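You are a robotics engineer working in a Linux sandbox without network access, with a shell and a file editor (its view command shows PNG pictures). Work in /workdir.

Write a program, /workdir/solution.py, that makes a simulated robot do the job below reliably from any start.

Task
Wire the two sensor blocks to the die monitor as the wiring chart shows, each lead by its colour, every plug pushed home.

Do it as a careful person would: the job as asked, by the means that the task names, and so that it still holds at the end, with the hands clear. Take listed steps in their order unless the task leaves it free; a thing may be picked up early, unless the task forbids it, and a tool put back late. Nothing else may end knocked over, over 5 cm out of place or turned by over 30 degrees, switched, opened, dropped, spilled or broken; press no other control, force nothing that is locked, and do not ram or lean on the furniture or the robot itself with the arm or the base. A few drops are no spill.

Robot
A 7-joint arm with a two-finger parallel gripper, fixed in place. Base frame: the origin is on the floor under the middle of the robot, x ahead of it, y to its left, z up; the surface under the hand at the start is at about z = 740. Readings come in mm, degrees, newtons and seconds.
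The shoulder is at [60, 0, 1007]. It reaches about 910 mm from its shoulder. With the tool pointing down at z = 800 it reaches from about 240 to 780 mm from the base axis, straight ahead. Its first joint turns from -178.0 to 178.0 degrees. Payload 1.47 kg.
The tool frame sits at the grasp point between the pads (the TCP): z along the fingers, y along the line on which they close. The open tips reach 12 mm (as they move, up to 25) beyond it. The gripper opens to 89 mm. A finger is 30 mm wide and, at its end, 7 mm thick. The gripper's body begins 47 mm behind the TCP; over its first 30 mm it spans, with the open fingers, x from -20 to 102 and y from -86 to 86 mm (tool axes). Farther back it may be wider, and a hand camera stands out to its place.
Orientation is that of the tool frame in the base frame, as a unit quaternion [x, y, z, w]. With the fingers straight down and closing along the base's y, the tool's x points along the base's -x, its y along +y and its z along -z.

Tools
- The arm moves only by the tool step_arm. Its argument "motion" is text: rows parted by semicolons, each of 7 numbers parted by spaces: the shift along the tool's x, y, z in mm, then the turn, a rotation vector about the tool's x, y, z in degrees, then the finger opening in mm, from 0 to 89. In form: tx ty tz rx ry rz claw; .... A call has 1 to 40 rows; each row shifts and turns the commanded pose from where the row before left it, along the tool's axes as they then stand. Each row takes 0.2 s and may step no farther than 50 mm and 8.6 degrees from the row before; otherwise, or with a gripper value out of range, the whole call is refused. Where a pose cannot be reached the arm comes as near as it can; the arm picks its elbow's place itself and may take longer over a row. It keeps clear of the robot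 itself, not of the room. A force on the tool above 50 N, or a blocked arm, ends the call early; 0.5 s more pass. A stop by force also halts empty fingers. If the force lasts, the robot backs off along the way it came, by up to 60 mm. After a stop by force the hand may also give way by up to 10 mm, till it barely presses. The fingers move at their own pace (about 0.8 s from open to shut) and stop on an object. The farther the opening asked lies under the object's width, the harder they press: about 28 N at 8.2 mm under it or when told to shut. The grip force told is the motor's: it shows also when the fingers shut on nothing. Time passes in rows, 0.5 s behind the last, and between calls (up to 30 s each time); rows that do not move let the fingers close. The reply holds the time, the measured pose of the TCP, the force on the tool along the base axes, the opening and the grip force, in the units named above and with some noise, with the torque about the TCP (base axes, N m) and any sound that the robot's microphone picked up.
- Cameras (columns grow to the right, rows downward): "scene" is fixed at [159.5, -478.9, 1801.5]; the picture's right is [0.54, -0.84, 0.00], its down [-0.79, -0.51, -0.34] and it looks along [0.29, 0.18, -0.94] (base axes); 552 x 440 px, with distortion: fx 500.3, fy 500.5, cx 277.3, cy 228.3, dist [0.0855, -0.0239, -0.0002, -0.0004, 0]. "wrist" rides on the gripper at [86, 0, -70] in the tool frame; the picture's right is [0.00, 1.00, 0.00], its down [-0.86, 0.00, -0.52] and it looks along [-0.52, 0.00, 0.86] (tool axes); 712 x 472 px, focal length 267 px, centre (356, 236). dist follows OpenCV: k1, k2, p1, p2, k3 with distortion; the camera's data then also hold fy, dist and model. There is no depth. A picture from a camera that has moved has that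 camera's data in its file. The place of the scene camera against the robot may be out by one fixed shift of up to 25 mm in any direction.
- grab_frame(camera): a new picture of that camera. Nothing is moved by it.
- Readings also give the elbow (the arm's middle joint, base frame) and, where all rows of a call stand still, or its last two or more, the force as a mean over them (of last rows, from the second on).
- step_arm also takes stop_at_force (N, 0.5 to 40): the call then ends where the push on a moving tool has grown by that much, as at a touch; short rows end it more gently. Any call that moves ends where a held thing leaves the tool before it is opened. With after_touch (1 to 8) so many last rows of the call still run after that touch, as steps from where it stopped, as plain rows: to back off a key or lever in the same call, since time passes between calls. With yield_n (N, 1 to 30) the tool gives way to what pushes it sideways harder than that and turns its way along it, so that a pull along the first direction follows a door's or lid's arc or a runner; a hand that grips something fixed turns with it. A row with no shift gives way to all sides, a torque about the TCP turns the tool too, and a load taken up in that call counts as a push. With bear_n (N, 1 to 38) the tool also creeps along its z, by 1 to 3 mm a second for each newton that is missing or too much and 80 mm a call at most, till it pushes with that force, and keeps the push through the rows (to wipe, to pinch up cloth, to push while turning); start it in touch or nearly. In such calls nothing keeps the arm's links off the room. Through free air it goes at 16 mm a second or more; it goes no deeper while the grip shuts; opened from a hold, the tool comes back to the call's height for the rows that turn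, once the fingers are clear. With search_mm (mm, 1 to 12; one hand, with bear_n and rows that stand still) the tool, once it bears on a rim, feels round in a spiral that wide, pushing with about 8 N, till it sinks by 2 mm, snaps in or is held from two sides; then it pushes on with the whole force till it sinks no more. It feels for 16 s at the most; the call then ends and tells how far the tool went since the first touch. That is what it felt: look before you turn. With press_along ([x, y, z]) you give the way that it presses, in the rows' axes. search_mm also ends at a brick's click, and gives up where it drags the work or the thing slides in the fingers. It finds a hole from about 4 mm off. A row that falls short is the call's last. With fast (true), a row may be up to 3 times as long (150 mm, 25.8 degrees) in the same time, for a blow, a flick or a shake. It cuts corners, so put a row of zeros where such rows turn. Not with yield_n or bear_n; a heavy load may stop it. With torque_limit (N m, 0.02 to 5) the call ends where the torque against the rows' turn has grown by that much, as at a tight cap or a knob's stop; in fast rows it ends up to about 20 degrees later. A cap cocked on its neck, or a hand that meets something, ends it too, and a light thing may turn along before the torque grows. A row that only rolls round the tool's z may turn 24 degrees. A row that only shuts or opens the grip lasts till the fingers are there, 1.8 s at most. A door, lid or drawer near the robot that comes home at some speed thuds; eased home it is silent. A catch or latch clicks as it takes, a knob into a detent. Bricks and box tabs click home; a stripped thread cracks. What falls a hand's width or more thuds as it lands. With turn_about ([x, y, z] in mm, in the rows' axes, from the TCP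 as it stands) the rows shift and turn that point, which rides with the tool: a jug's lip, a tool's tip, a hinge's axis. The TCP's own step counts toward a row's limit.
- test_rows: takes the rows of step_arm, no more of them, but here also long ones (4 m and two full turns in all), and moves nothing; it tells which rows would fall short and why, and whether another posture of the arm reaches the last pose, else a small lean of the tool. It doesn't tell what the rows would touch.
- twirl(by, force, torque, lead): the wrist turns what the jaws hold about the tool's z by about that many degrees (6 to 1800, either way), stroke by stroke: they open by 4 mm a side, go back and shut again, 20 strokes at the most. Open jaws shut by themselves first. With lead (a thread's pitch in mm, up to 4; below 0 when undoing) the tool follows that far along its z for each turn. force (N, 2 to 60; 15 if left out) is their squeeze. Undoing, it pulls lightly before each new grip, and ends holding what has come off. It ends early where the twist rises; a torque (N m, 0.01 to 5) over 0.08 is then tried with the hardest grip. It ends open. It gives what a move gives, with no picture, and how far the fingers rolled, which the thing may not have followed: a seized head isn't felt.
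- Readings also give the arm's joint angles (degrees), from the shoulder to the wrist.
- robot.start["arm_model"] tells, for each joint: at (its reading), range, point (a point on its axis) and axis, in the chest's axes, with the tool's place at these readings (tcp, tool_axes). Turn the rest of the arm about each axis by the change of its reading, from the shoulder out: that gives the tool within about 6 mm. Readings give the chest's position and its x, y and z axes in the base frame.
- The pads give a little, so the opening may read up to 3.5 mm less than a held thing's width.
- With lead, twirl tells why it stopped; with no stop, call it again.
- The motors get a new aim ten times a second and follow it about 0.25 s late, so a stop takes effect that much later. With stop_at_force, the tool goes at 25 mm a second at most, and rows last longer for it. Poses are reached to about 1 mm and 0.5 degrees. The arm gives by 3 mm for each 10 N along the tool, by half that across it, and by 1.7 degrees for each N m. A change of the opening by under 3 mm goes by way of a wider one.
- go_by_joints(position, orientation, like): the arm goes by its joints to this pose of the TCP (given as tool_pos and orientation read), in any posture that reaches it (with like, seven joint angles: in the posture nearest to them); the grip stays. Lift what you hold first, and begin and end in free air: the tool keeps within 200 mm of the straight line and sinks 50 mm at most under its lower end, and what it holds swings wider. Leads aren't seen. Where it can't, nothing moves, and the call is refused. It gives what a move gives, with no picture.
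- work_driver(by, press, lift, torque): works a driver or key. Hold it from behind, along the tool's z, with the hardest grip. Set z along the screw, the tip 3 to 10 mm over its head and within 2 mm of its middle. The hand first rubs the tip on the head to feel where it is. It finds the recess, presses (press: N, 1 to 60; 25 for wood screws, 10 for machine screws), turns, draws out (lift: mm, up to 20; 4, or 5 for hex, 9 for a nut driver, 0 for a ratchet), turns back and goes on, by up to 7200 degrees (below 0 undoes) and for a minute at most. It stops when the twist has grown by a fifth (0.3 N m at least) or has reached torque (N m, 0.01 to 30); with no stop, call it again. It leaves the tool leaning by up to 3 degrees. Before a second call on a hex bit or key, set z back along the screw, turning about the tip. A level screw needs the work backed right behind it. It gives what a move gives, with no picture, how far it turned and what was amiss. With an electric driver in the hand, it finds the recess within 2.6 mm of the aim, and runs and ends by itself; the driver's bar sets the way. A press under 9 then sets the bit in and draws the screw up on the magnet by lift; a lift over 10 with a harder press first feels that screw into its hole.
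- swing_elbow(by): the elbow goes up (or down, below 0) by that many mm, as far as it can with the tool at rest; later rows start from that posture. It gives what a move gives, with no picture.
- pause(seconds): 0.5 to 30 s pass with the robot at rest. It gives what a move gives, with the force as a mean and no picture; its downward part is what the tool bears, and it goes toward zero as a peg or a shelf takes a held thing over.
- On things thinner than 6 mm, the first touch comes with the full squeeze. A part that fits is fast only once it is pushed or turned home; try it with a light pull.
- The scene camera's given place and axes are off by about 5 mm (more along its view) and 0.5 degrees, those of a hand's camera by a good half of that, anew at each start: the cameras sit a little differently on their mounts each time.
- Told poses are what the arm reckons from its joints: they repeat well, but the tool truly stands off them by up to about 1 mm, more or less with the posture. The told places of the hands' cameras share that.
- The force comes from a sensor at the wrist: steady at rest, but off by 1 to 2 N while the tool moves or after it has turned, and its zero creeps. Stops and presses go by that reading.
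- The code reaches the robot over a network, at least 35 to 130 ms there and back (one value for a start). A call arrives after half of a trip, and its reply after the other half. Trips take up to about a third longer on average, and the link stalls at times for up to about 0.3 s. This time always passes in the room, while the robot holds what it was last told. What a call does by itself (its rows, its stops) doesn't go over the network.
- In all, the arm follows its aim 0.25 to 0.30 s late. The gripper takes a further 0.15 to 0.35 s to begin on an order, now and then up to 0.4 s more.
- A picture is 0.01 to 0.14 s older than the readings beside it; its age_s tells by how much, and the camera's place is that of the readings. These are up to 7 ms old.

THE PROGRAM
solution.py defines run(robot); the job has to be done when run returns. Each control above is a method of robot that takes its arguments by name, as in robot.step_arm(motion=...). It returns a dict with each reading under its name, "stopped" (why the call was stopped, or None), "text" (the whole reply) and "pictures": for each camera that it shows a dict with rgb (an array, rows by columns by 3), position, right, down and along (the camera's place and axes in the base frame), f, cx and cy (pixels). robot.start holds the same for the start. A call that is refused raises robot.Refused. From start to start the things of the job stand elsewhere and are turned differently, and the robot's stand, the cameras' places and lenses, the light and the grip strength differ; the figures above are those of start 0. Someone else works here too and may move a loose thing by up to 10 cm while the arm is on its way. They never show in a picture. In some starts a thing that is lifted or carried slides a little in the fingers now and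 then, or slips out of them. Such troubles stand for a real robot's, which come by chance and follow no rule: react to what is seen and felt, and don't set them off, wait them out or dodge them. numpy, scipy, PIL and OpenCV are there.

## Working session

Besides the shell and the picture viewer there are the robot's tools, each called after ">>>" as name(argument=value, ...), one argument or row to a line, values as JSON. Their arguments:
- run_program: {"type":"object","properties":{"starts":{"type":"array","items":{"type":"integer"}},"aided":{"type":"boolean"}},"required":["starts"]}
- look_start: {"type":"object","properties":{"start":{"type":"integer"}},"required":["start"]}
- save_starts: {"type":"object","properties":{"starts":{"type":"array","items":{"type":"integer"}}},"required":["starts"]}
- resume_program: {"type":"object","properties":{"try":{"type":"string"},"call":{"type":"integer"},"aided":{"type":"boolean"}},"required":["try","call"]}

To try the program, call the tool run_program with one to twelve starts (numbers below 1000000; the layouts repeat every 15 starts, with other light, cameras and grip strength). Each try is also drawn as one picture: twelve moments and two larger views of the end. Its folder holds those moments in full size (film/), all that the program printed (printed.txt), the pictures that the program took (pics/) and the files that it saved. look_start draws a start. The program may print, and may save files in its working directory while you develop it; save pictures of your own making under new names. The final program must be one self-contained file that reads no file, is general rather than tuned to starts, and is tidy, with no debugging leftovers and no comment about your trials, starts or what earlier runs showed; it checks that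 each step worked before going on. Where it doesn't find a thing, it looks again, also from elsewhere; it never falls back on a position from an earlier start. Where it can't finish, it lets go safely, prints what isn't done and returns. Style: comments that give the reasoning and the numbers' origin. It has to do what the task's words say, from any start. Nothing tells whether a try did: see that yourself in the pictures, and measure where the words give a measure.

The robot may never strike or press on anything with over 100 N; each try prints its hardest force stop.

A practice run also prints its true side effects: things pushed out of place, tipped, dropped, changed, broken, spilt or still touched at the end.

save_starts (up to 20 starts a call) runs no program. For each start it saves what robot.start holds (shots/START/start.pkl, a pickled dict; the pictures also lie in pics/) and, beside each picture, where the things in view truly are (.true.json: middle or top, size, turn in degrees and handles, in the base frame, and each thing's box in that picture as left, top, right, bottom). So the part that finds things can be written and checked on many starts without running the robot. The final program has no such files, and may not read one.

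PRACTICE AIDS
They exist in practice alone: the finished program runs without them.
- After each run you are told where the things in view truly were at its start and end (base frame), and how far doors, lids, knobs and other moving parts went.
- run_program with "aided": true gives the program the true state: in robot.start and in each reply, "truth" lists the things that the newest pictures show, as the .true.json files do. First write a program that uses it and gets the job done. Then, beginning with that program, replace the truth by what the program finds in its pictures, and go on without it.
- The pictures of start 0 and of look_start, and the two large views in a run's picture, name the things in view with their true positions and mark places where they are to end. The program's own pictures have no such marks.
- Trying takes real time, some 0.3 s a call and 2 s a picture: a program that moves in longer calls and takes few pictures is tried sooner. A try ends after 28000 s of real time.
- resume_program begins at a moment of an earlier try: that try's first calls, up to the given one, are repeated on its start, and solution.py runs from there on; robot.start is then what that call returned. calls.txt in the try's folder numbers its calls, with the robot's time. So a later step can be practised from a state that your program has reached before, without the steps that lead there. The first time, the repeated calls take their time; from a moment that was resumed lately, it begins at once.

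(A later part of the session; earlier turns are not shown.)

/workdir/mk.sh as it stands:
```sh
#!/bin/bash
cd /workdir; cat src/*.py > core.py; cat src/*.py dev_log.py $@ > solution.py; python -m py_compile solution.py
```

```bash
cd /workdir && cat src/30_row.py src/40_chart.py src/50_plugs.py
```

```text
# ================================================================ finding the boxes
def row_template(cell, heading):
    """The boxes' tops from above, as brightness and blueness, with their outline."""
    r = np.arange(-int(300 / cell), int(300 / cell) + 1) * cell
    points = level_grid(r, r, 0) @ attitude(heading)
    x, y = points[..., 0], np.abs(points[..., 1])
    block = (y > 148) & (y < 272)
    look = np.zeros(x.shape + (2,), np.float32)
    look[block & (x > 0) & (x < 58)] = (0.0, 1.2)                                  # blue case
    look[(x > 6) & (x < 53) & ((y < 120) | ((y > 155) & (y < 265)))] = (0.7, -0.2)  # labels
    look[(x > 59) & (x < 82) & (y < 75)] = (0.3, -0.3)                              # display
    look[(x < -1) & (block | (y < 126))] = (-0.6, 0.0)                              # black fronts
    return look, (y < 290) & (x > -10) & (x < np.where(y < 135, 92, 62))


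def match_row(view, centre, half, cell, headings):
    """The best normalised correlation of the template with the view laid flat at the
    height of the boxes' tops: (score, x, y, heading)."""
    r = np.arange(-half - 300, half + 300 + cell, cell)
    grid = level_grid(centre[0] + r, centre[1] + r, BOX_TOP)
    log = np.log(view.sample(grid, cv2.GaussianBlur(view.rgb, (0, 0), 0.7)) + 12)
    seen = view.shows(grid)
    if not seen.any():
        return 0.0, *centre, 0.0
    flat = np.dstack([log.mean(2), 1.5 * (log[..., 2] - log[..., 0])])
    flat = np.where(seen[..., None], flat - np.median(flat[seen], 0), 0).astype(np.float32)
    best = (0.0, *centre, 0.0)
    for heading in headings:
        look, outline = row_template(cell, heading)
        look = (look - look[outline].mean(0)) * outline[..., None]
        mask, count = outline.astype(np.float32), outline.sum()
        power, first, second = (cv2.matchTemplate(np.ascontiguousarray(layer), mask, cv2.TM_CCORR)
                                for layer in ((flat ** 2).sum(2), flat[..., 0], flat[..., 1]))
        spread = power - (first ** 2 + second ** 2) / count + 0.02 * count
        score = cv2.matchTemplate(flat, look, cv2.TM_CCORR) / np.sqrt(spread * (look ** 2).sum())
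        i, j = np.unravel_index(score.argmax(), score.shape)
        middle = len(look) // 2
        best = max(best, (float(score[i, j]), *grid[i + middle, j + middle, :2], heading))
    return best


def spot_row(view):
    """The row of boxes anywhere within the arm's reach: (score, x, y, heading)."""
    _, x, y, heading = match_row(view, (0.0, 0.0), 850, 7.0, np.arange(0.0, 360.0, 3.0))
    return match_row(view, (x, y), 20, 2.0, heading + np.arange(-3, 3.1, 0.5))


def ring_pixel(view, name, slack):
    """Where the picture shows the middle of a socket's ring, or None.  The front is
    laid flat around the expected place, then a circle is fitted to the ring's rim."""
    centre, cell = socket_point(name), 0.25
    ray = centre - view.origin
    if not view.shows(centre, 12) or ray[0] < 0.25 * np.linalg.norm(ray):
        return None
    r = np.arange(-14 - slack, 14 + slack + cell, cell)
    patch = view.sample(centre + np.stack(np.broadcast_arrays(0.0, r[None, :], r[:, None]), -1))
    patch = ndimage.gaussian_filter(patch.mean(2), 1.5)
    half = int(14 / cell)
    radius = np.hypot(*np.mgrid[-half:half + 1, -half:half + 1]) * cell
    ring = ndimage.gaussian_filter(((radius > HOLE_R) & (radius < RING_R)).astype(np.float32), 3)
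    _, score, _, corner = cv2.minMaxLoc(cv2.matchTemplate(patch, ring, cv2.TM_CCOEFF_NORMED))
    if score < 0.7:
        return None
    col, row = np.add(corner, half)
    angles = np.radians(np.arange(145, 396, 7))     # the socket's name touches the ring's top
    radii = RING_R + np.arange(-2, 2.01, 0.1)
    spokes = ndimage.map_coordinates(patch, [row + np.outer(np.sin(angles), radii) / cell,
                                             col + np.outer(np.cos(angles), radii) / cell], order=1)
    drop = np.clip(-np.diff(spokes), 0, None) ** 2
    rim = drop @ (radii[1:] + radii[:-1]) / 2 / (drop.sum(1) + 1e-9)
    design = np.c_[np.cos(angles), np.sin(angles), np.ones(len(angles))]
    fit = np.linalg.lstsq(design, rim, rcond=None)[0]
    if np.std(design @ fit - rim) > 0.35 or abs(fit[2] - RING_R) > 1.0:
        return None
    return view.project(centre + [0.0, r[col] + fit[0], r[row] + fit[1]])


def fit_row(pictures, frame, mount, slack, freedom=1.0):
    """Fit the work frame and the camera's mount to the rings in the pictures.  Returns
    both, and for each picture the number of rings that agree within 1.5 mm.  Only views
    from several headings can tell the mount's error; else give it little `freedom`."""
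    sightings = []
    for picture in pictures:
        view = View(picture, frame, mount)
        found = {name: ring_pixel(view, name, slack) for name in SOCKET_Y}
        names = [name for name in found if found[name] is not None]
        sightings.append((picture, np.reshape([socket_point(name) for name in names], (-1, 3)),
                          np.reshape([found[name] for name in names], (-1, 2))))

    def misses(x):
        for picture, points, pixels in sightings:
            view = View(picture, Frame(x[:3], x[3]), x[4:])
            scale = np.linalg.norm(points - view.origin, axis=1)[:, None] / picture["f"]
            yield (view.project(points) - pixels) * scale

    def residuals(x):
        # The task gives the mount's error as some 3 mm and 0.3 degrees; rings are good to 0.3 mm.
        priors = np.r_[x[4:7] / 10, x[7:] / 1.0] / freedom
        return np.r_[np.concatenate(list(misses(x))).ravel(), priors, (x[2] - TABLE_Z) / 5]

    x = optimize.least_squares(residuals, np.r_[frame.origin, frame.heading, mount],
                               loss="soft_l1", f_scale=0.4).x
    return Frame(x[:3], x[3]), x[4:], [int((np.linalg.norm(m, axis=1) < 1.5).sum()) for m in misses(x)]


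# ================================================================ colours and the chart
def ramp(value, low, high):
    return np.clip((value - low) / (high - low), 0.0, 1.0)


def colour_layers(ratio):
    """How much each pixel has of each lead's hue, from 0 to 1.  `ratio` is the picture
    divided by a grey thing in it, which takes out the camera's cast and brightness."""
    hue, saturation, value = cv2.split(cv2.cvtColor(ratio.astype(np.float32), cv2.COLOR_RGB2HSV))
    chroma = saturation * value
    # Blur spreads a strong colour; its true edge is where it has fallen to about half.
    inside = ramp(chroma / (cv2.dilate(chroma, np.ones((5, 5))) + 1e-6), 0.3, 0.6)
    strength = inside * ramp(saturation, 0.25, 0.45) * ramp(chroma, 0.12, 0.25)
    return {colour: strength * ((hue - low) % 360 < high - low) for colour, (low, high) in HUES.items()}


def read_chart(rgb):
    """{socket: colour} from a picture of the chart, or None.  The chart draws the
    sockets as twelve black dots in a row, in the boxes' order, and each lead as a
    line that leaves its two dots downward."""
    rgb = cv2.GaussianBlur(rgb, (0, 0), 0.8)
    value = rgb.max(2)
    paper = cv2.morphologyEx(value, cv2.MORPH_CLOSE, np.ones((27, 27), np.uint8))
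    depth = ndimage.distance_transform_edt((value < 0.55 * paper) & (paper > 0.6 * np.percentile(value, 97)))
    cores, count = ndimage.label((depth > 2.5) & (depth > ndimage.maximum_filter(depth, 11) - 1))
    if not 12 <= count <= 250:
        return None
    index = np.arange(1, count + 1)
    dots = np.array(ndimage.center_of_mass(depth, cores, index))[:, ::-1]
    radii = np.array(ndimage.maximum(depth, cores, index))
    for a, b in itertools.permutations(dots, 2):
        if b[0] - a[0] < 100:
            continue
        along = (b - a) / np.linalg.norm(b - a)
        down = np.array([-along[1], along[0]])
        place = (dots - a) @ along
        row = np.flatnonzero((np.abs((dots - a) @ down) < 2.5) & (place > -1) & (place < (b - a) @ along + 1))
        if len(row) != 12:
            continue
        row = row[np.argsort(place[row])]
        # The sheet's white is read between the boxes, in the gaps after C and after 6.
        gaps = np.round((dots[row[[2, 8]]] + dots[row[[3, 9]]]) / 2).astype(int)
        layers = colour_layers(rgb / np.maximum(cv2.blur(rgb, (3, 3))[gaps[:, 1], gaps[:, 0]].mean(0), 1))
        u, v = np.meshgrid(np.linspace(-1, 1, 13), np.linspace(1.2, 2.0, 6))
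        wiring = {}
        for name, k in zip(SOCKET_Y, row):
            stub = dots[k] + radii[k] * (u[..., None] * along + v[..., None] * down)
            share = {colour: ndimage.map_coordinates(layer, stub.T[::-1], order=1).mean()
                     for colour, layer in layers.items()}
            colour = max(share, key=share.get)
            wiring[name] = colour if share[colour] > 0.1 else "white"
        # Each lead has to run from the monitor to a block.
        if all(sorted(wiring[name] for name in ends) == sorted(COLOURS) for ends in ("123456", "ABCDEF")):
            return wiring
    return None


# ================================================================ finding the plugs
Plug = namedtuple("Plug", "colour point heading score")     # point: the middle of its body


def patch(along, across, radius=0.0):
    """Sample places (forward, sideways, up) on both sides of a plug's axis, on the
    upper side of a part with this radius."""
    return np.array([(u, side * v, np.sqrt(max(radius ** 2 - v ** 2, 0)))
                     for u in along for v in across for side in (-1, 1)])


# What a plug looks like from above: (layer, weight, places); "own" is the lead's colour.
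PLUG_LOOK = (("own", 0.7, patch(np.linspace(-14, 14, 8), (2, 6.3), PLUG_R)),    # body
             ("own", 0.1, patch((-19, -23), (1.5,), 4)),                        # boot
             ("own", -0.7, patch(np.linspace(-20, 20, 7), (9, 12))),            # table beside it
             ("own", -0.3, patch((-21, -25), (7,))),                            # ... and the boot
             ("own", -0.4, patch((29, 33, 38), (1, 6))),                        # nothing ahead
             ("hued", -0.2, patch((17, 21), (2, 5), PLUG_R)),                   # metal collar
             ("dark", 0.2, patch((29, 32, 35), (1.5,), NOSE_R)))                # black nose


def without(plugs, plug):
    """The plugs other than this one."""
    return [other for other in plugs
            if other.colour != plug.colour or np.linalg.norm(other.point - plug.point) > 20]


def box_corners(box, grow=0.0):
    low, high, depth = box
    return np.array(list(itertools.product((-grow, depth + grow), (low - grow, high + grow),
                                           (0.0, BOX_TOP + grow))))


def seated_corners(name):
    """The corners of the space that a plug takes up in front of its socket."""
    return socket_point(name) + list(itertools.product((BOOT_END - COLLAR, 0), (-8, 8), (-7, 7)))


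def table_grey(view):
    """The colour of the bare table in front of the boxes."""
    grid = level_grid(np.arange(-220.0, -30.0, 4.0), np.arange(-450.0, 450.0, 4.0), 0)
    return np.maximum(np.median(view.sample(grid)[view.shows(grid)], 0), 1.0)


class Scan:
    """One picture of the hand camera, sorted into the colours of the leads.  What lies
    within the outline of each set of corners in `ignore` is left out."""

    def __init__(self, view, grey, ignore=()):
        self.view = view
        ratio = cv2.GaussianBlur(view.rgb.astype(np.float32), (0, 0), 0.6) / grey
        free = np.ones(ratio.shape[:2], np.float32)
        free[int(view.picture["cy"] + 0.7 * view.picture["f"]):] = 0     # the gripper's white body
        for corners in ignore:
            cv2.fillConvexPoly(free, cv2.convexHull(np.round(view.project(corners)).astype(np.int32)), 0)
        layers = colour_layers(ratio)
        layers["hued"] = sum(layers.values())
        # White plastic is about twice as bright as the table around it, the nose half as
        # bright.  That has to be judged locally, since the hand shades what is near it.
        bright = ratio.mean(2)
        table = free * (bright > 0.45) * (bright < 1.4) * (layers["hued"] < 0.1)
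        local = (cv2.blur(bright * table, (71, 71)) + 0.02) / (cv2.blur(table, (71, 71)) + 0.02)
        layers["white"] = ramp(ratio.min(2) / local, 1.25, 1.55) * (1 - layers["hued"])
        layers["dark"] = ramp(-ratio.max(2) / local, -0.85, -0.55)
        layers["bright"] = bright / local
        self.layers = {name: layer * free for name, layer in layers.items()}

    def read(self, layer, points):
        px = self.view.project(points)
        return ndimage.map_coordinates(self.layers[layer], [px[..., 1], px[..., 0]], order=1)

    def likeness(self, colour, places, height=PLUG_R):
        """How well a level plug of this colour fits at each (x, y, heading): 1 at best."""
        cos, sin = np.cos(np.radians(places[:, 2:])), np.sin(np.radians(places[:, 2:]))
        total = 0.0
        for layer, weight, spots in PLUG_LOOK:
            u, v, w = spots.T
            points = np.stack(np.broadcast_arrays(places[:, :1] + cos * u - sin * v,
                                                  places[:, 1:2] + sin * u + cos * v, height + w), -1)
            total = total + weight * self.read(colour if layer == "own" else layer, points).mean(1)
        return total

    def refine(self, colour, place):
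        for step in (1.6, 0.8, 0.4):
            places = place + (np.indices((7, 7, 7)).reshape(3, -1).T - 3) * [step, step, 2 * step]
            scores = self.likeness(colour, places)
            place = np.average(places, 0, np.exp((scores - scores.max()) / 0.01))
        return Plug(colour, np.array([*place[:2], PLUG_R]), wrap(place[2]), scores.max())

    def plugs(self):
        """The plugs that lie on the table, best first."""
        grid = level_grid(np.arange(-330.0, 126.0, 2.0), np.arange(-600.0, 600.0, 2.0), PLUG_R)
        found = []
        for colour in COLOURS:
            thick = cv2.blur(self.view.sample(grid, self.layers[colour]), (6, 6))   # cables are thinner
            spots = grid[::2, ::2][thick[::2, ::2] > 0.6][:, :2]
            places = np.array([(*spot, heading) for spot in spots[::1 + len(spots) // 1500]
                               for heading in range(0, 360, 15)]).reshape(-1, 3)
            scores = self.likeness(colour, places)
            for _ in range(4):
                if not (scores > 0.3).any():
                    break
                found.append(self.refine(colour, places[scores.argmax()]))
                scores[np.linalg.norm(places[:, :2] - found[-1].point[:2], axis=1) < 30] = 0
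        # A whole plug scores about 0.9, a half-covered one 0.5, a bend of a cable less.
        return sorted((plug for plug in found if plug.score > 0.45), key=lambda plug: -plug.score)

    def cable(self, colour):
        """Straight stretches of a lead's cable, each in the form of a Plug."""
        grid = level_grid(np.arange(-280.0, 120.0, 2.0), np.arange(-600.0, 600.0, 2.0), CABLE_R)
        spots = grid[self.view.sample(grid, self.layers[colour]) > 0.6]
        spots = spots[::1 + len(spots) // 1500]
        headings = np.arange(0, 180, 6.0)
        scores = np.zeros((len(headings), len(spots)))
        for score, heading in zip(scores, headings):
            for across, weight in ((0.5, 1), (6, -1)):
                offsets = patch(np.linspace(-15, 15, 7), (across,)) @ attitude(heading).T
                score += weight * self.read(colour, spots[:, None] + offsets).mean(1)
        found = []
        for k in np.argsort(-scores.max(0)):
            if scores[:, k].max() > 0.6 and all(np.linalg.norm(spots[k] - p.point) > 15 for p in found):
                found.append(Plug(colour, spots[k], headings[scores[:, k].argmax()], scores[:, k].max()))
        return found

    def gap(self, name, colour):
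        """How far a plug of this colour stands out from being home in this socket, or
        None if there is no such plug.  It is judged by where its body meets its collar."""
        gaps = np.arange(-4.0, 14.0, 0.25)
        centres = socket_point(name) - np.outer(COLLAR + gaps, [1, 0, 0])

        def cover(layer, along):
            return self.read(layer, centres[:, None] + patch(along, (1, 2.5, 4), PLUG_R)).mean(1)

        # The collar may shine enough to pass for white, but the body is brighter still.
        layer = "bright" if colour == "white" else colour
        body = cover(colour, np.linspace(-14, 14, 8))
        score = cover(layer, (BODY - 1.2, BODY - 0.4)) - cover(layer, (BODY + 0.4, BODY + 1.2)) + body
        if body[score.argmax()] < 0.6:
            return None
        return np.average(gaps, weights=np.exp((score - score.max()) / 0.05))
```

```bash
cd /workdir && cat src/55_held.py src/60_grasp.py; cat dev_log.py; cat odd.sh; cat ed.py
```

```text
# ================================================================ the plug in the fingers
# A hold is (x, y, z, pitch): the middle of the plug's body in the tool frame, and how
# far its nose dips along the fingers.
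def in_tool(hold, places):
    """Tool coordinates of places (forward, sideways, up) on a held plug."""
    x, y, z, pitch = np.moveaxis(np.asarray(hold, float)[..., None], -2, 0)
    cos, sin = np.cos(np.radians(pitch)), np.sin(np.radians(pitch))
    u, v, w = np.reshape(places, (-1, 3)).T
    return np.stack([x + cos * u + sin * w, y + v, z + sin * u - cos * w], -1)


def tip_of(hold):
    return in_tool(hold, [TIP, 0, 0])[..., 0, :]


# Edges of a held plug as the camera sees it: (places, outward direction, spread in pixels).
HELD_EDGES = ((patch(np.linspace(31, 35, 5), (NOSE_R - 0.1,)), (0, 1, 0), 0.35),        # nose's sides
              (patch((TIP,), (0.3, 1.0), 2.2) * [1, 1, -1], (1, 0, 0), 0.35),           # its flat end
              (patch((BODY + 0.1,), (0.7, 2.2, 4.0), PLUG_R), (1, 0, 0), 0.35),         # body's front
              (patch((1.5 - BODY,), (4.6, 5.2, 5.8), PLUG_R - 0.3), (-1, 0, 0), 1.0),   # its shoulders
              (patch((COLLAR,), (4.6, 5.1, 5.6), PLUG_R - 0.8) * [1, 1, -1], (1, 0, 0), 0.8),  # collar's far rim
              (patch((COLLAR,), (3.2, 4.2, 5.2), PLUG_R - 0.2), (1, 0, 0), 0.8))        # and near rim


def measure_hold(view, tcp, axes, colour, guess):
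    """How the plug sits in the fingers, or None if it is not seen there.  The outline of
    its nose gives the line of sight to the tip, the body's front edge the distance, the
    shoulders and the collar's face the pitch.  The guess counts while the picture agrees."""
    places = np.concatenate([edge[0] for edge in HELD_EDGES])
    part = np.concatenate([[k] * len(edge[0]) for k, edge in enumerate(HELD_EDGES)])
    outward = np.array([edge[1] for edge in HELD_EDGES], float)[part]
    outward[:, 1] *= np.sign(places[:, 1])
    spread = np.array([edge[2] for edge in HELD_EDGES])[part]

    def pixels(hold, points):
        return view.project(tcp + in_tool(hold, points) @ axes.T)

    rgb = cv2.GaussianBlur(view.rgb.astype(np.float32), (0, 0), 0.8)
    col, row = pixels(guess, [TIP, 0, 0])[0].astype(int)
    near = rgb[max(row - 40, 0):row + 10, col - 50:col + 50].reshape(-1, 3)
    ratio = rgb / np.maximum(np.median(near, 0), 1.0)             # the table around the nose is grey
    bright = body = ratio.mean(2)
    if colour != "white":
        tint = (ratio - bright[..., None]) / (ratio.max(2, keepdims=True) + 0.15)
        col, row = pixels(guess, [0, 0, PLUG_R])[0].astype(int)
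        body = 1.5 * tint @ unit(tint[row - 8:row + 8, col - 8:col + 8].mean((0, 1)))
    # For each edge an image that falls across it; grey on grey may go either way.
    images = np.stack([-bright, -bright, body, body, bright, bright])
    either_way = part >= (3 if colour == "white" else 4)
    normals = pixels(guess, places + 0.1 * outward) - pixels(guess, places)
    normals /= np.linalg.norm(normals, axis=1, keepdims=True)

    def contrast(px, span):
        """The fall from inside to outside of each edge, were it at these pixels."""
        inside, outside = (ndimage.map_coordinates(images, np.broadcast_arrays(part, *at.T[::-1].swapaxes(1, 2)), order=1)
                           for at in (px - span * normals, px + span * normals))
        return np.where(either_way, np.abs(inside - outside), inside - outside)

    # First a coarse search, as the plug may have slid or turned between the pads.
    slides = np.array(list(itertools.product(np.arange(-15, 15, 0.6), np.arange(-2.4, 2.5, 0.8),
                                             np.arange(-12, 10, 1.5), range(-24, 37, 4))))
    holds = guess + slides
    scores = np.clip(contrast(pixels(holds, places), 1.5), -0.25, 0.25).mean(1)
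    hold = holds[np.argmax(scores - np.abs(slides) @ [5e-4, 5e-4, 1e-3, 6e-4])]     # ties go to the guess
    steps = np.arange(-2.5, 2.51, 0.25)
    for _ in range(2):
        px = pixels(hold, places)
        fall = contrast(px + steps[:, None, None] * normals, 0.75)
        weight = np.clip(fall - 0.6 * fall.max(0), 0, None) + 1e-9
        found = px + (steps @ weight / weight.sum(0))[:, None] * normals
        trust = ramp(fall.max(0), 0.02, 0.1)

        def misses(hold):
            return ((pixels(hold, places) - found) * normals).sum(1)

        def residuals(hold):
            return np.r_[misses(hold) * trust / spread, (hold - guess) / [2.5, 1.5, 1.2, 3.0]]

        hold = optimize.least_squares(residuals, hold, loss="cauchy").x
    seen = (trust > 0.5) & (np.abs(misses(hold)) < 1.0)
    return hold if seen[part < 2].mean() > 0.7 else None


# ================================================================ planning a grasp
Grasp = namedtuple("Grasp", "cost pose opening")


def hand_points(opening):
    """Points on the fingers and on the underside of the gripper's body, in the tool frame."""
    heights = np.r_[0:72:4.0, 17, 43, 50, 57]
    outer = opening / 2 + np.interp(heights, *np.transpose(FINGER_SHAPE))
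    points = [(x, side * y, FINGER_TIP - h)
              for h, out in zip(heights, outer) for y in (opening / 2, (opening / 2 + out) / 2, out)
              for x in (-FINGER_HALF, 0, FINGER_HALF) for side in (-1, 1)]
    # The task's figures: the body begins 47 mm behind the TCP and spans x from -20 to
    # 102, and y to 42 mm beyond the pads.
    points += [(x, y, -47) for x in np.linspace(-20, 102, 8)
               for y in np.linspace(-1, 1, 7) * (opening / 2 + 42)]
    return np.array(points, float)


def rod_distance(points, start, end):
    along = np.clip((points - start) @ (end - start) / np.sum((end - start) ** 2), 0, 1)
    return np.linalg.norm(points - start - along[..., None] * (end - start), axis=-1)


def box_distance(points):
    corners = [box_corners(box) for box in BOXES]
    gaps = [np.maximum(c.min(0) - points, points - c.max(0)) for c in corners]
    return np.min([np.linalg.norm(np.maximum(g, 0), axis=-1) + np.minimum(g.max(-1), 0) for g in gaps], 0)


def clearance(points, seated):
    """The least distance of these points from the boxes and from the plugs in their
    sockets, each with the stiff first 10 mm of its cable."""
    rods = [rod_distance(points, socket_point(name), socket_point(name) + [BOOT_END - COLLAR - 10, 0, 0]) - 8
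            for name in seated]
    return np.min([box_distance(points), *rods])


def clutter(scan, plug, others, along=0.0):
    """How much of other leads lies where the fingers would come down around this plug."""
    forward, left = direction(plug.heading), direction(plug.heading + 90)
    spots = patch(along + np.arange(-16, 17, 2.0), np.arange(1, 21, 2.0))
    points = plug.point + spots[:, :1] * forward + spots[:, 1:2] * left
    beside = np.abs(spots[:, 1]) > 10
    points[:, 2] = np.where(beside, 2 * CABLE_R, 2 * PLUG_R)
    counts = {"white": beside | (spots[:, 0] < BODY - 2), plug.colour: beside}     # the collar shines
    share = sum(scan.read(colour, points) * counts.get(colour, 1) for colour in COLOURS)
    # Fingers can shut above a cable, but not above another plug: that counts more.
    points[:, 2] = PLUG_R
    for other in others:
        ends = other.point + np.outer((BOOT_END + 6, TIP - 5), direction(other.heading))
        share += 3 * (rod_distance(points, *ends) < PLUG_R)
    return share.mean()


def plan_grasp(arm, scan, plug, others, seated, failed):
    """The best way to take a plug (or cable) that lies on the table, or None.  Straight
    down on its middle is best; the hand leans sideways to clear a box, forward to reach
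    farther, and moves along the plug to miss other leads and grasps that `failed`."""
    on_the_way_up = plug.point + np.outer((BOOT_END, 0, 20, TIP), direction(plug.heading)) + [0, 0, 32]
    if clearance(on_the_way_up, seated) < 2:
        return None
    bearing = arm.bearing(plug.point)
    heading = bearing + np.clip(wrap(plug.heading - bearing), -165, 165)     # joint 7 ends at 175
    mess = {along: clutter(scan, plug, others, along) for along in (0, -5, 4, -10, 12, 20, -18)}
    options = []
    rolls = range(-28, 29, 4) if plug.point[2] == PLUG_R else (0,)      # leaning fingers miss a cable
    for along, tilt, roll, opening in itertools.product(mess, (0, 10, 20, 30), rolls, (24, 20)):
        # Off the body, or leaning much, the grip only serves to move the plug to a better place.
        firm = -10 <= along <= 4 and abs(roll) + tilt / 2 <= 12
        cost = (30 * mess[along] + abs(along) / 10 + tilt / 10 + (roll / 10) ** 2 + (24 - opening) / 6
                + (0 if firm else 2))
        options.append((cost, along + 0.25 * tilt, tilt, roll, opening))
    hands = {opening: hand_points(opening) for opening in (24, 20)}
    best = None
    for cost, along, tilt, roll, opening in sorted(options):
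        if best and cost > best.cost:
            break
        axes = attitude(heading, tilt, roll)
        hand = hands[opening] @ axes.T
        # Down along the tool until the lowest corner of a finger is just over the table;
        # leaning costs depth, so the tips then go right down to it, as they do for a cable.
        aim = plug.point + along * direction(plug.heading)
        floor = max(aim[2] - 5.5 - abs(roll) / 6, 0.0)
        tcp = aim + axes[:, 2] * (floor - aim[2] - hand[:, 2].min()) / axes[2, 2]
        pose = np.array([*tcp, heading, tilt, roll])
        if not arm.reaches(pose):
            continue
        room = clearance(tcp + hand, seated)
        cost += max(5.0 - room, 0) / 2 + sum(4 * max(1 - np.linalg.norm(tcp - p) / 15, 0) for p in failed)
        if room > 0.5 and (not best or cost < best.cost):
            best = Grasp(cost, pose, opening)
    return best


def cable_path(name, other_end):
    """Roughly where a cable comes to lie once its plug is in this socket: it runs straight
    out for 90 mm, then bows away from the boxes on its way to the lead's other end."""
    y = SOCKET_Y[name]
    bow = (min(other_end[0] - 10, -160), y + np.clip((other_end[1] - y) / 2, -110, 110), PLUG_R)
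    return np.array([(0, y, PLUG_R), (-90, y, PLUG_R), bow])


def burial(plug, path):
    """How badly a cable along this path would hinder the grip on a plug, from 0 to 1.  The
    fingers need 20 mm around the plug's middle, and the path is good to some 30 mm.  Within
    120 mm of the boxes a cable arches stiffly; beyond, it lies on the table and gives way."""
    distance = min(rod_distance(plug.point, a, b) for a, b in zip(path, path[1:]))
    return ramp(-distance, -55, -25) * np.interp(plug.point[0], (-160, -120), (0.6, 1.0))


def plan_set_down(arm, scan, plug, others, paths):
    """A clear place near by, off these cable paths, from where this plug could be taken
    straight from above, and from where its cable does not trail over other plugs."""
    trailing = plug.point - 150 * direction(plug.heading)
    options = []
    for shift in itertools.product(np.arange(-120, 81, 10.0), np.arange(-110, 111, 10.0), [0.0]):
        moved = plug._replace(point=plug.point + shift)
        x, y, _ = moved.point
        cost = (30 * clutter(scan, moved, others, 10) + 6 * sum(burial(moved, path) for path in paths)
                + 3 * sum(rod_distance(other.point, moved.point, trailing) < 25 for other in others)
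                + abs(np.linalg.norm(shift) - 45) / 25
                + max(abs(y) - max(abs(plug.point[1]), 100), 0) / 15     # outward would stretch the lead
                + max(x + 90, -210 - x, 0) / 3                           # between boxes and table's edge
                + 5 * (not arm.reaches(np.array([x, y, 27, plug.heading, 0, 0]), 30)))
        options.append((cost, moved))
    return min(options, key=lambda option: option[0])[1]


def backed_off(pose, distance):
    """The pose drawn back along the tool's own axis."""
    return pose - [*(distance * attitude(*pose[3:])[:, 2]), 0, 0, 0]


def lined_up(name, tip, tilt, depth):
    """The pose that puts `tip` (tool frame) on a socket's axis, `depth` behind its front."""
    return np.array([*(socket_point(name) + [depth, 0, 0] - attitude(0, tilt) @ tip), 0, tilt, 0])


def fits_socket(name, tip, tilt):
    """Whether the hand stays off the box with the plug pushed home."""
    pose = lined_up(name, tip, tilt, TIP - COLLAR)
    return clearance(pose[:3] + hand_points(2 * PLUG_R) @ attitude(0, tilt).T, ()) > 2.5




# ---------------------------------------------------------------- DEV ONLY
import pickle as _pk, time as _time
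_LOG=[]; _NOTES=[]
def _fmt(a):
    if isinstance(a,np.ndarray): return '['+' '.join(_fmt(x) for x in a)+']'
    if isinstance(a,(tuple,list)): return '('+' '.join(_fmt(x) for x in a)+')'
    if isinstance(a,(float,np.floating)): return f'{a:.2f}' if abs(a)<10 else f'{a:.1f}'
    return str(a)
def note(*a):
    _NOTES.append(f'{len(_LOG):3d} '+' '.join(_fmt(x) for x in a))
class _Spy:
    def __init__(s,r): s._r=r; s.start=r.start; s.Refused=r.Refused
    def __getattr__(s,n):
        f=getattr(s._r,n)
        def g(**k):
            try: r=f(**k)
            except s.Refused as e:
                _LOG.append((n,k,{'refused':str(e)})); note('REFUSED',n,e); raise
            _LOG.append((n,k,{a:b for a,b in r.items() if a!='pictures'}))
            extra={a:b for a,b in r.items() if a not in ('stopped','text','time','tool_pos','orientation','force','moment','opening','gripper_force','joint angles','elbow','chest position','chest axes','pictures','truth') and 'mean' not in a and 'joints allow' not in a and 'stops so far' not in a and 'stopped in' not in a and a!='heard'}
            if n=='go_by_joints': note('joints',r['joint angles'])
            extra.pop('stops so far',None)
            if r.get('heard') and 'snap' not in r['heard']: extra['heard']=r['heard']
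            if extra and n!='grab_frame': note('extra',extra)
            return r
        return g
_Job=Job; _J=[]
class Job(_Job):
    def __init__(s,r): _Job.__init__(s,r); _J.append(s)
_run=run
def run(robot):
    import traceback
    try: _run(_Spy(robot))
    except Exception: print(traceback.format_exc()[-900:])
    finally:
        a=_J[0].arm
        open('notes.txt','w').write('\n'.join(_NOTES)+'\n')
        _pk.dump(dict(log=_LOG,frame=(a.frame.origin,a.frame.heading),mount=a.mount,grey=_J[0].grey),open('log.pkl','wb'))
#!/bin/bash
# blocks with anything unusual
for d in "$@"; do echo "#### $d"; grep -v -e joints -e ' option' $d/notes.txt | cut -c1-170 | awk '/==|gaps| tug /{if(buf ~ /TROUBLE|set down|tug|felt|snag|extra|aside/) printf "%s", buf; buf=""} {buf=buf $0 "\n"} END{if(buf ~ /TROUBLE|set down|tug|felt|snag|extra|aside|pushed/) printf "%s", buf}'; done
class Ed:
    def __init__(s,p): s.p=p; s.s=open(p).read()
    def rep(s,old,new,cnt=1):
        assert s.s.count(old)==cnt,(old,s.s.count(old)); s.s=s.s.replace(old,new)
    def block(s,start,end,new):
        i=s.s.index(start); j=s.s.index(end,i); s.s=s.s[:i]+new+s.s[j:]
    def save(s): open(s.p,'w').write(s.s)
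```

```bash
cd /workdir && ./mk.sh && cp -r src src_bak2
```

```text
(no output)
```

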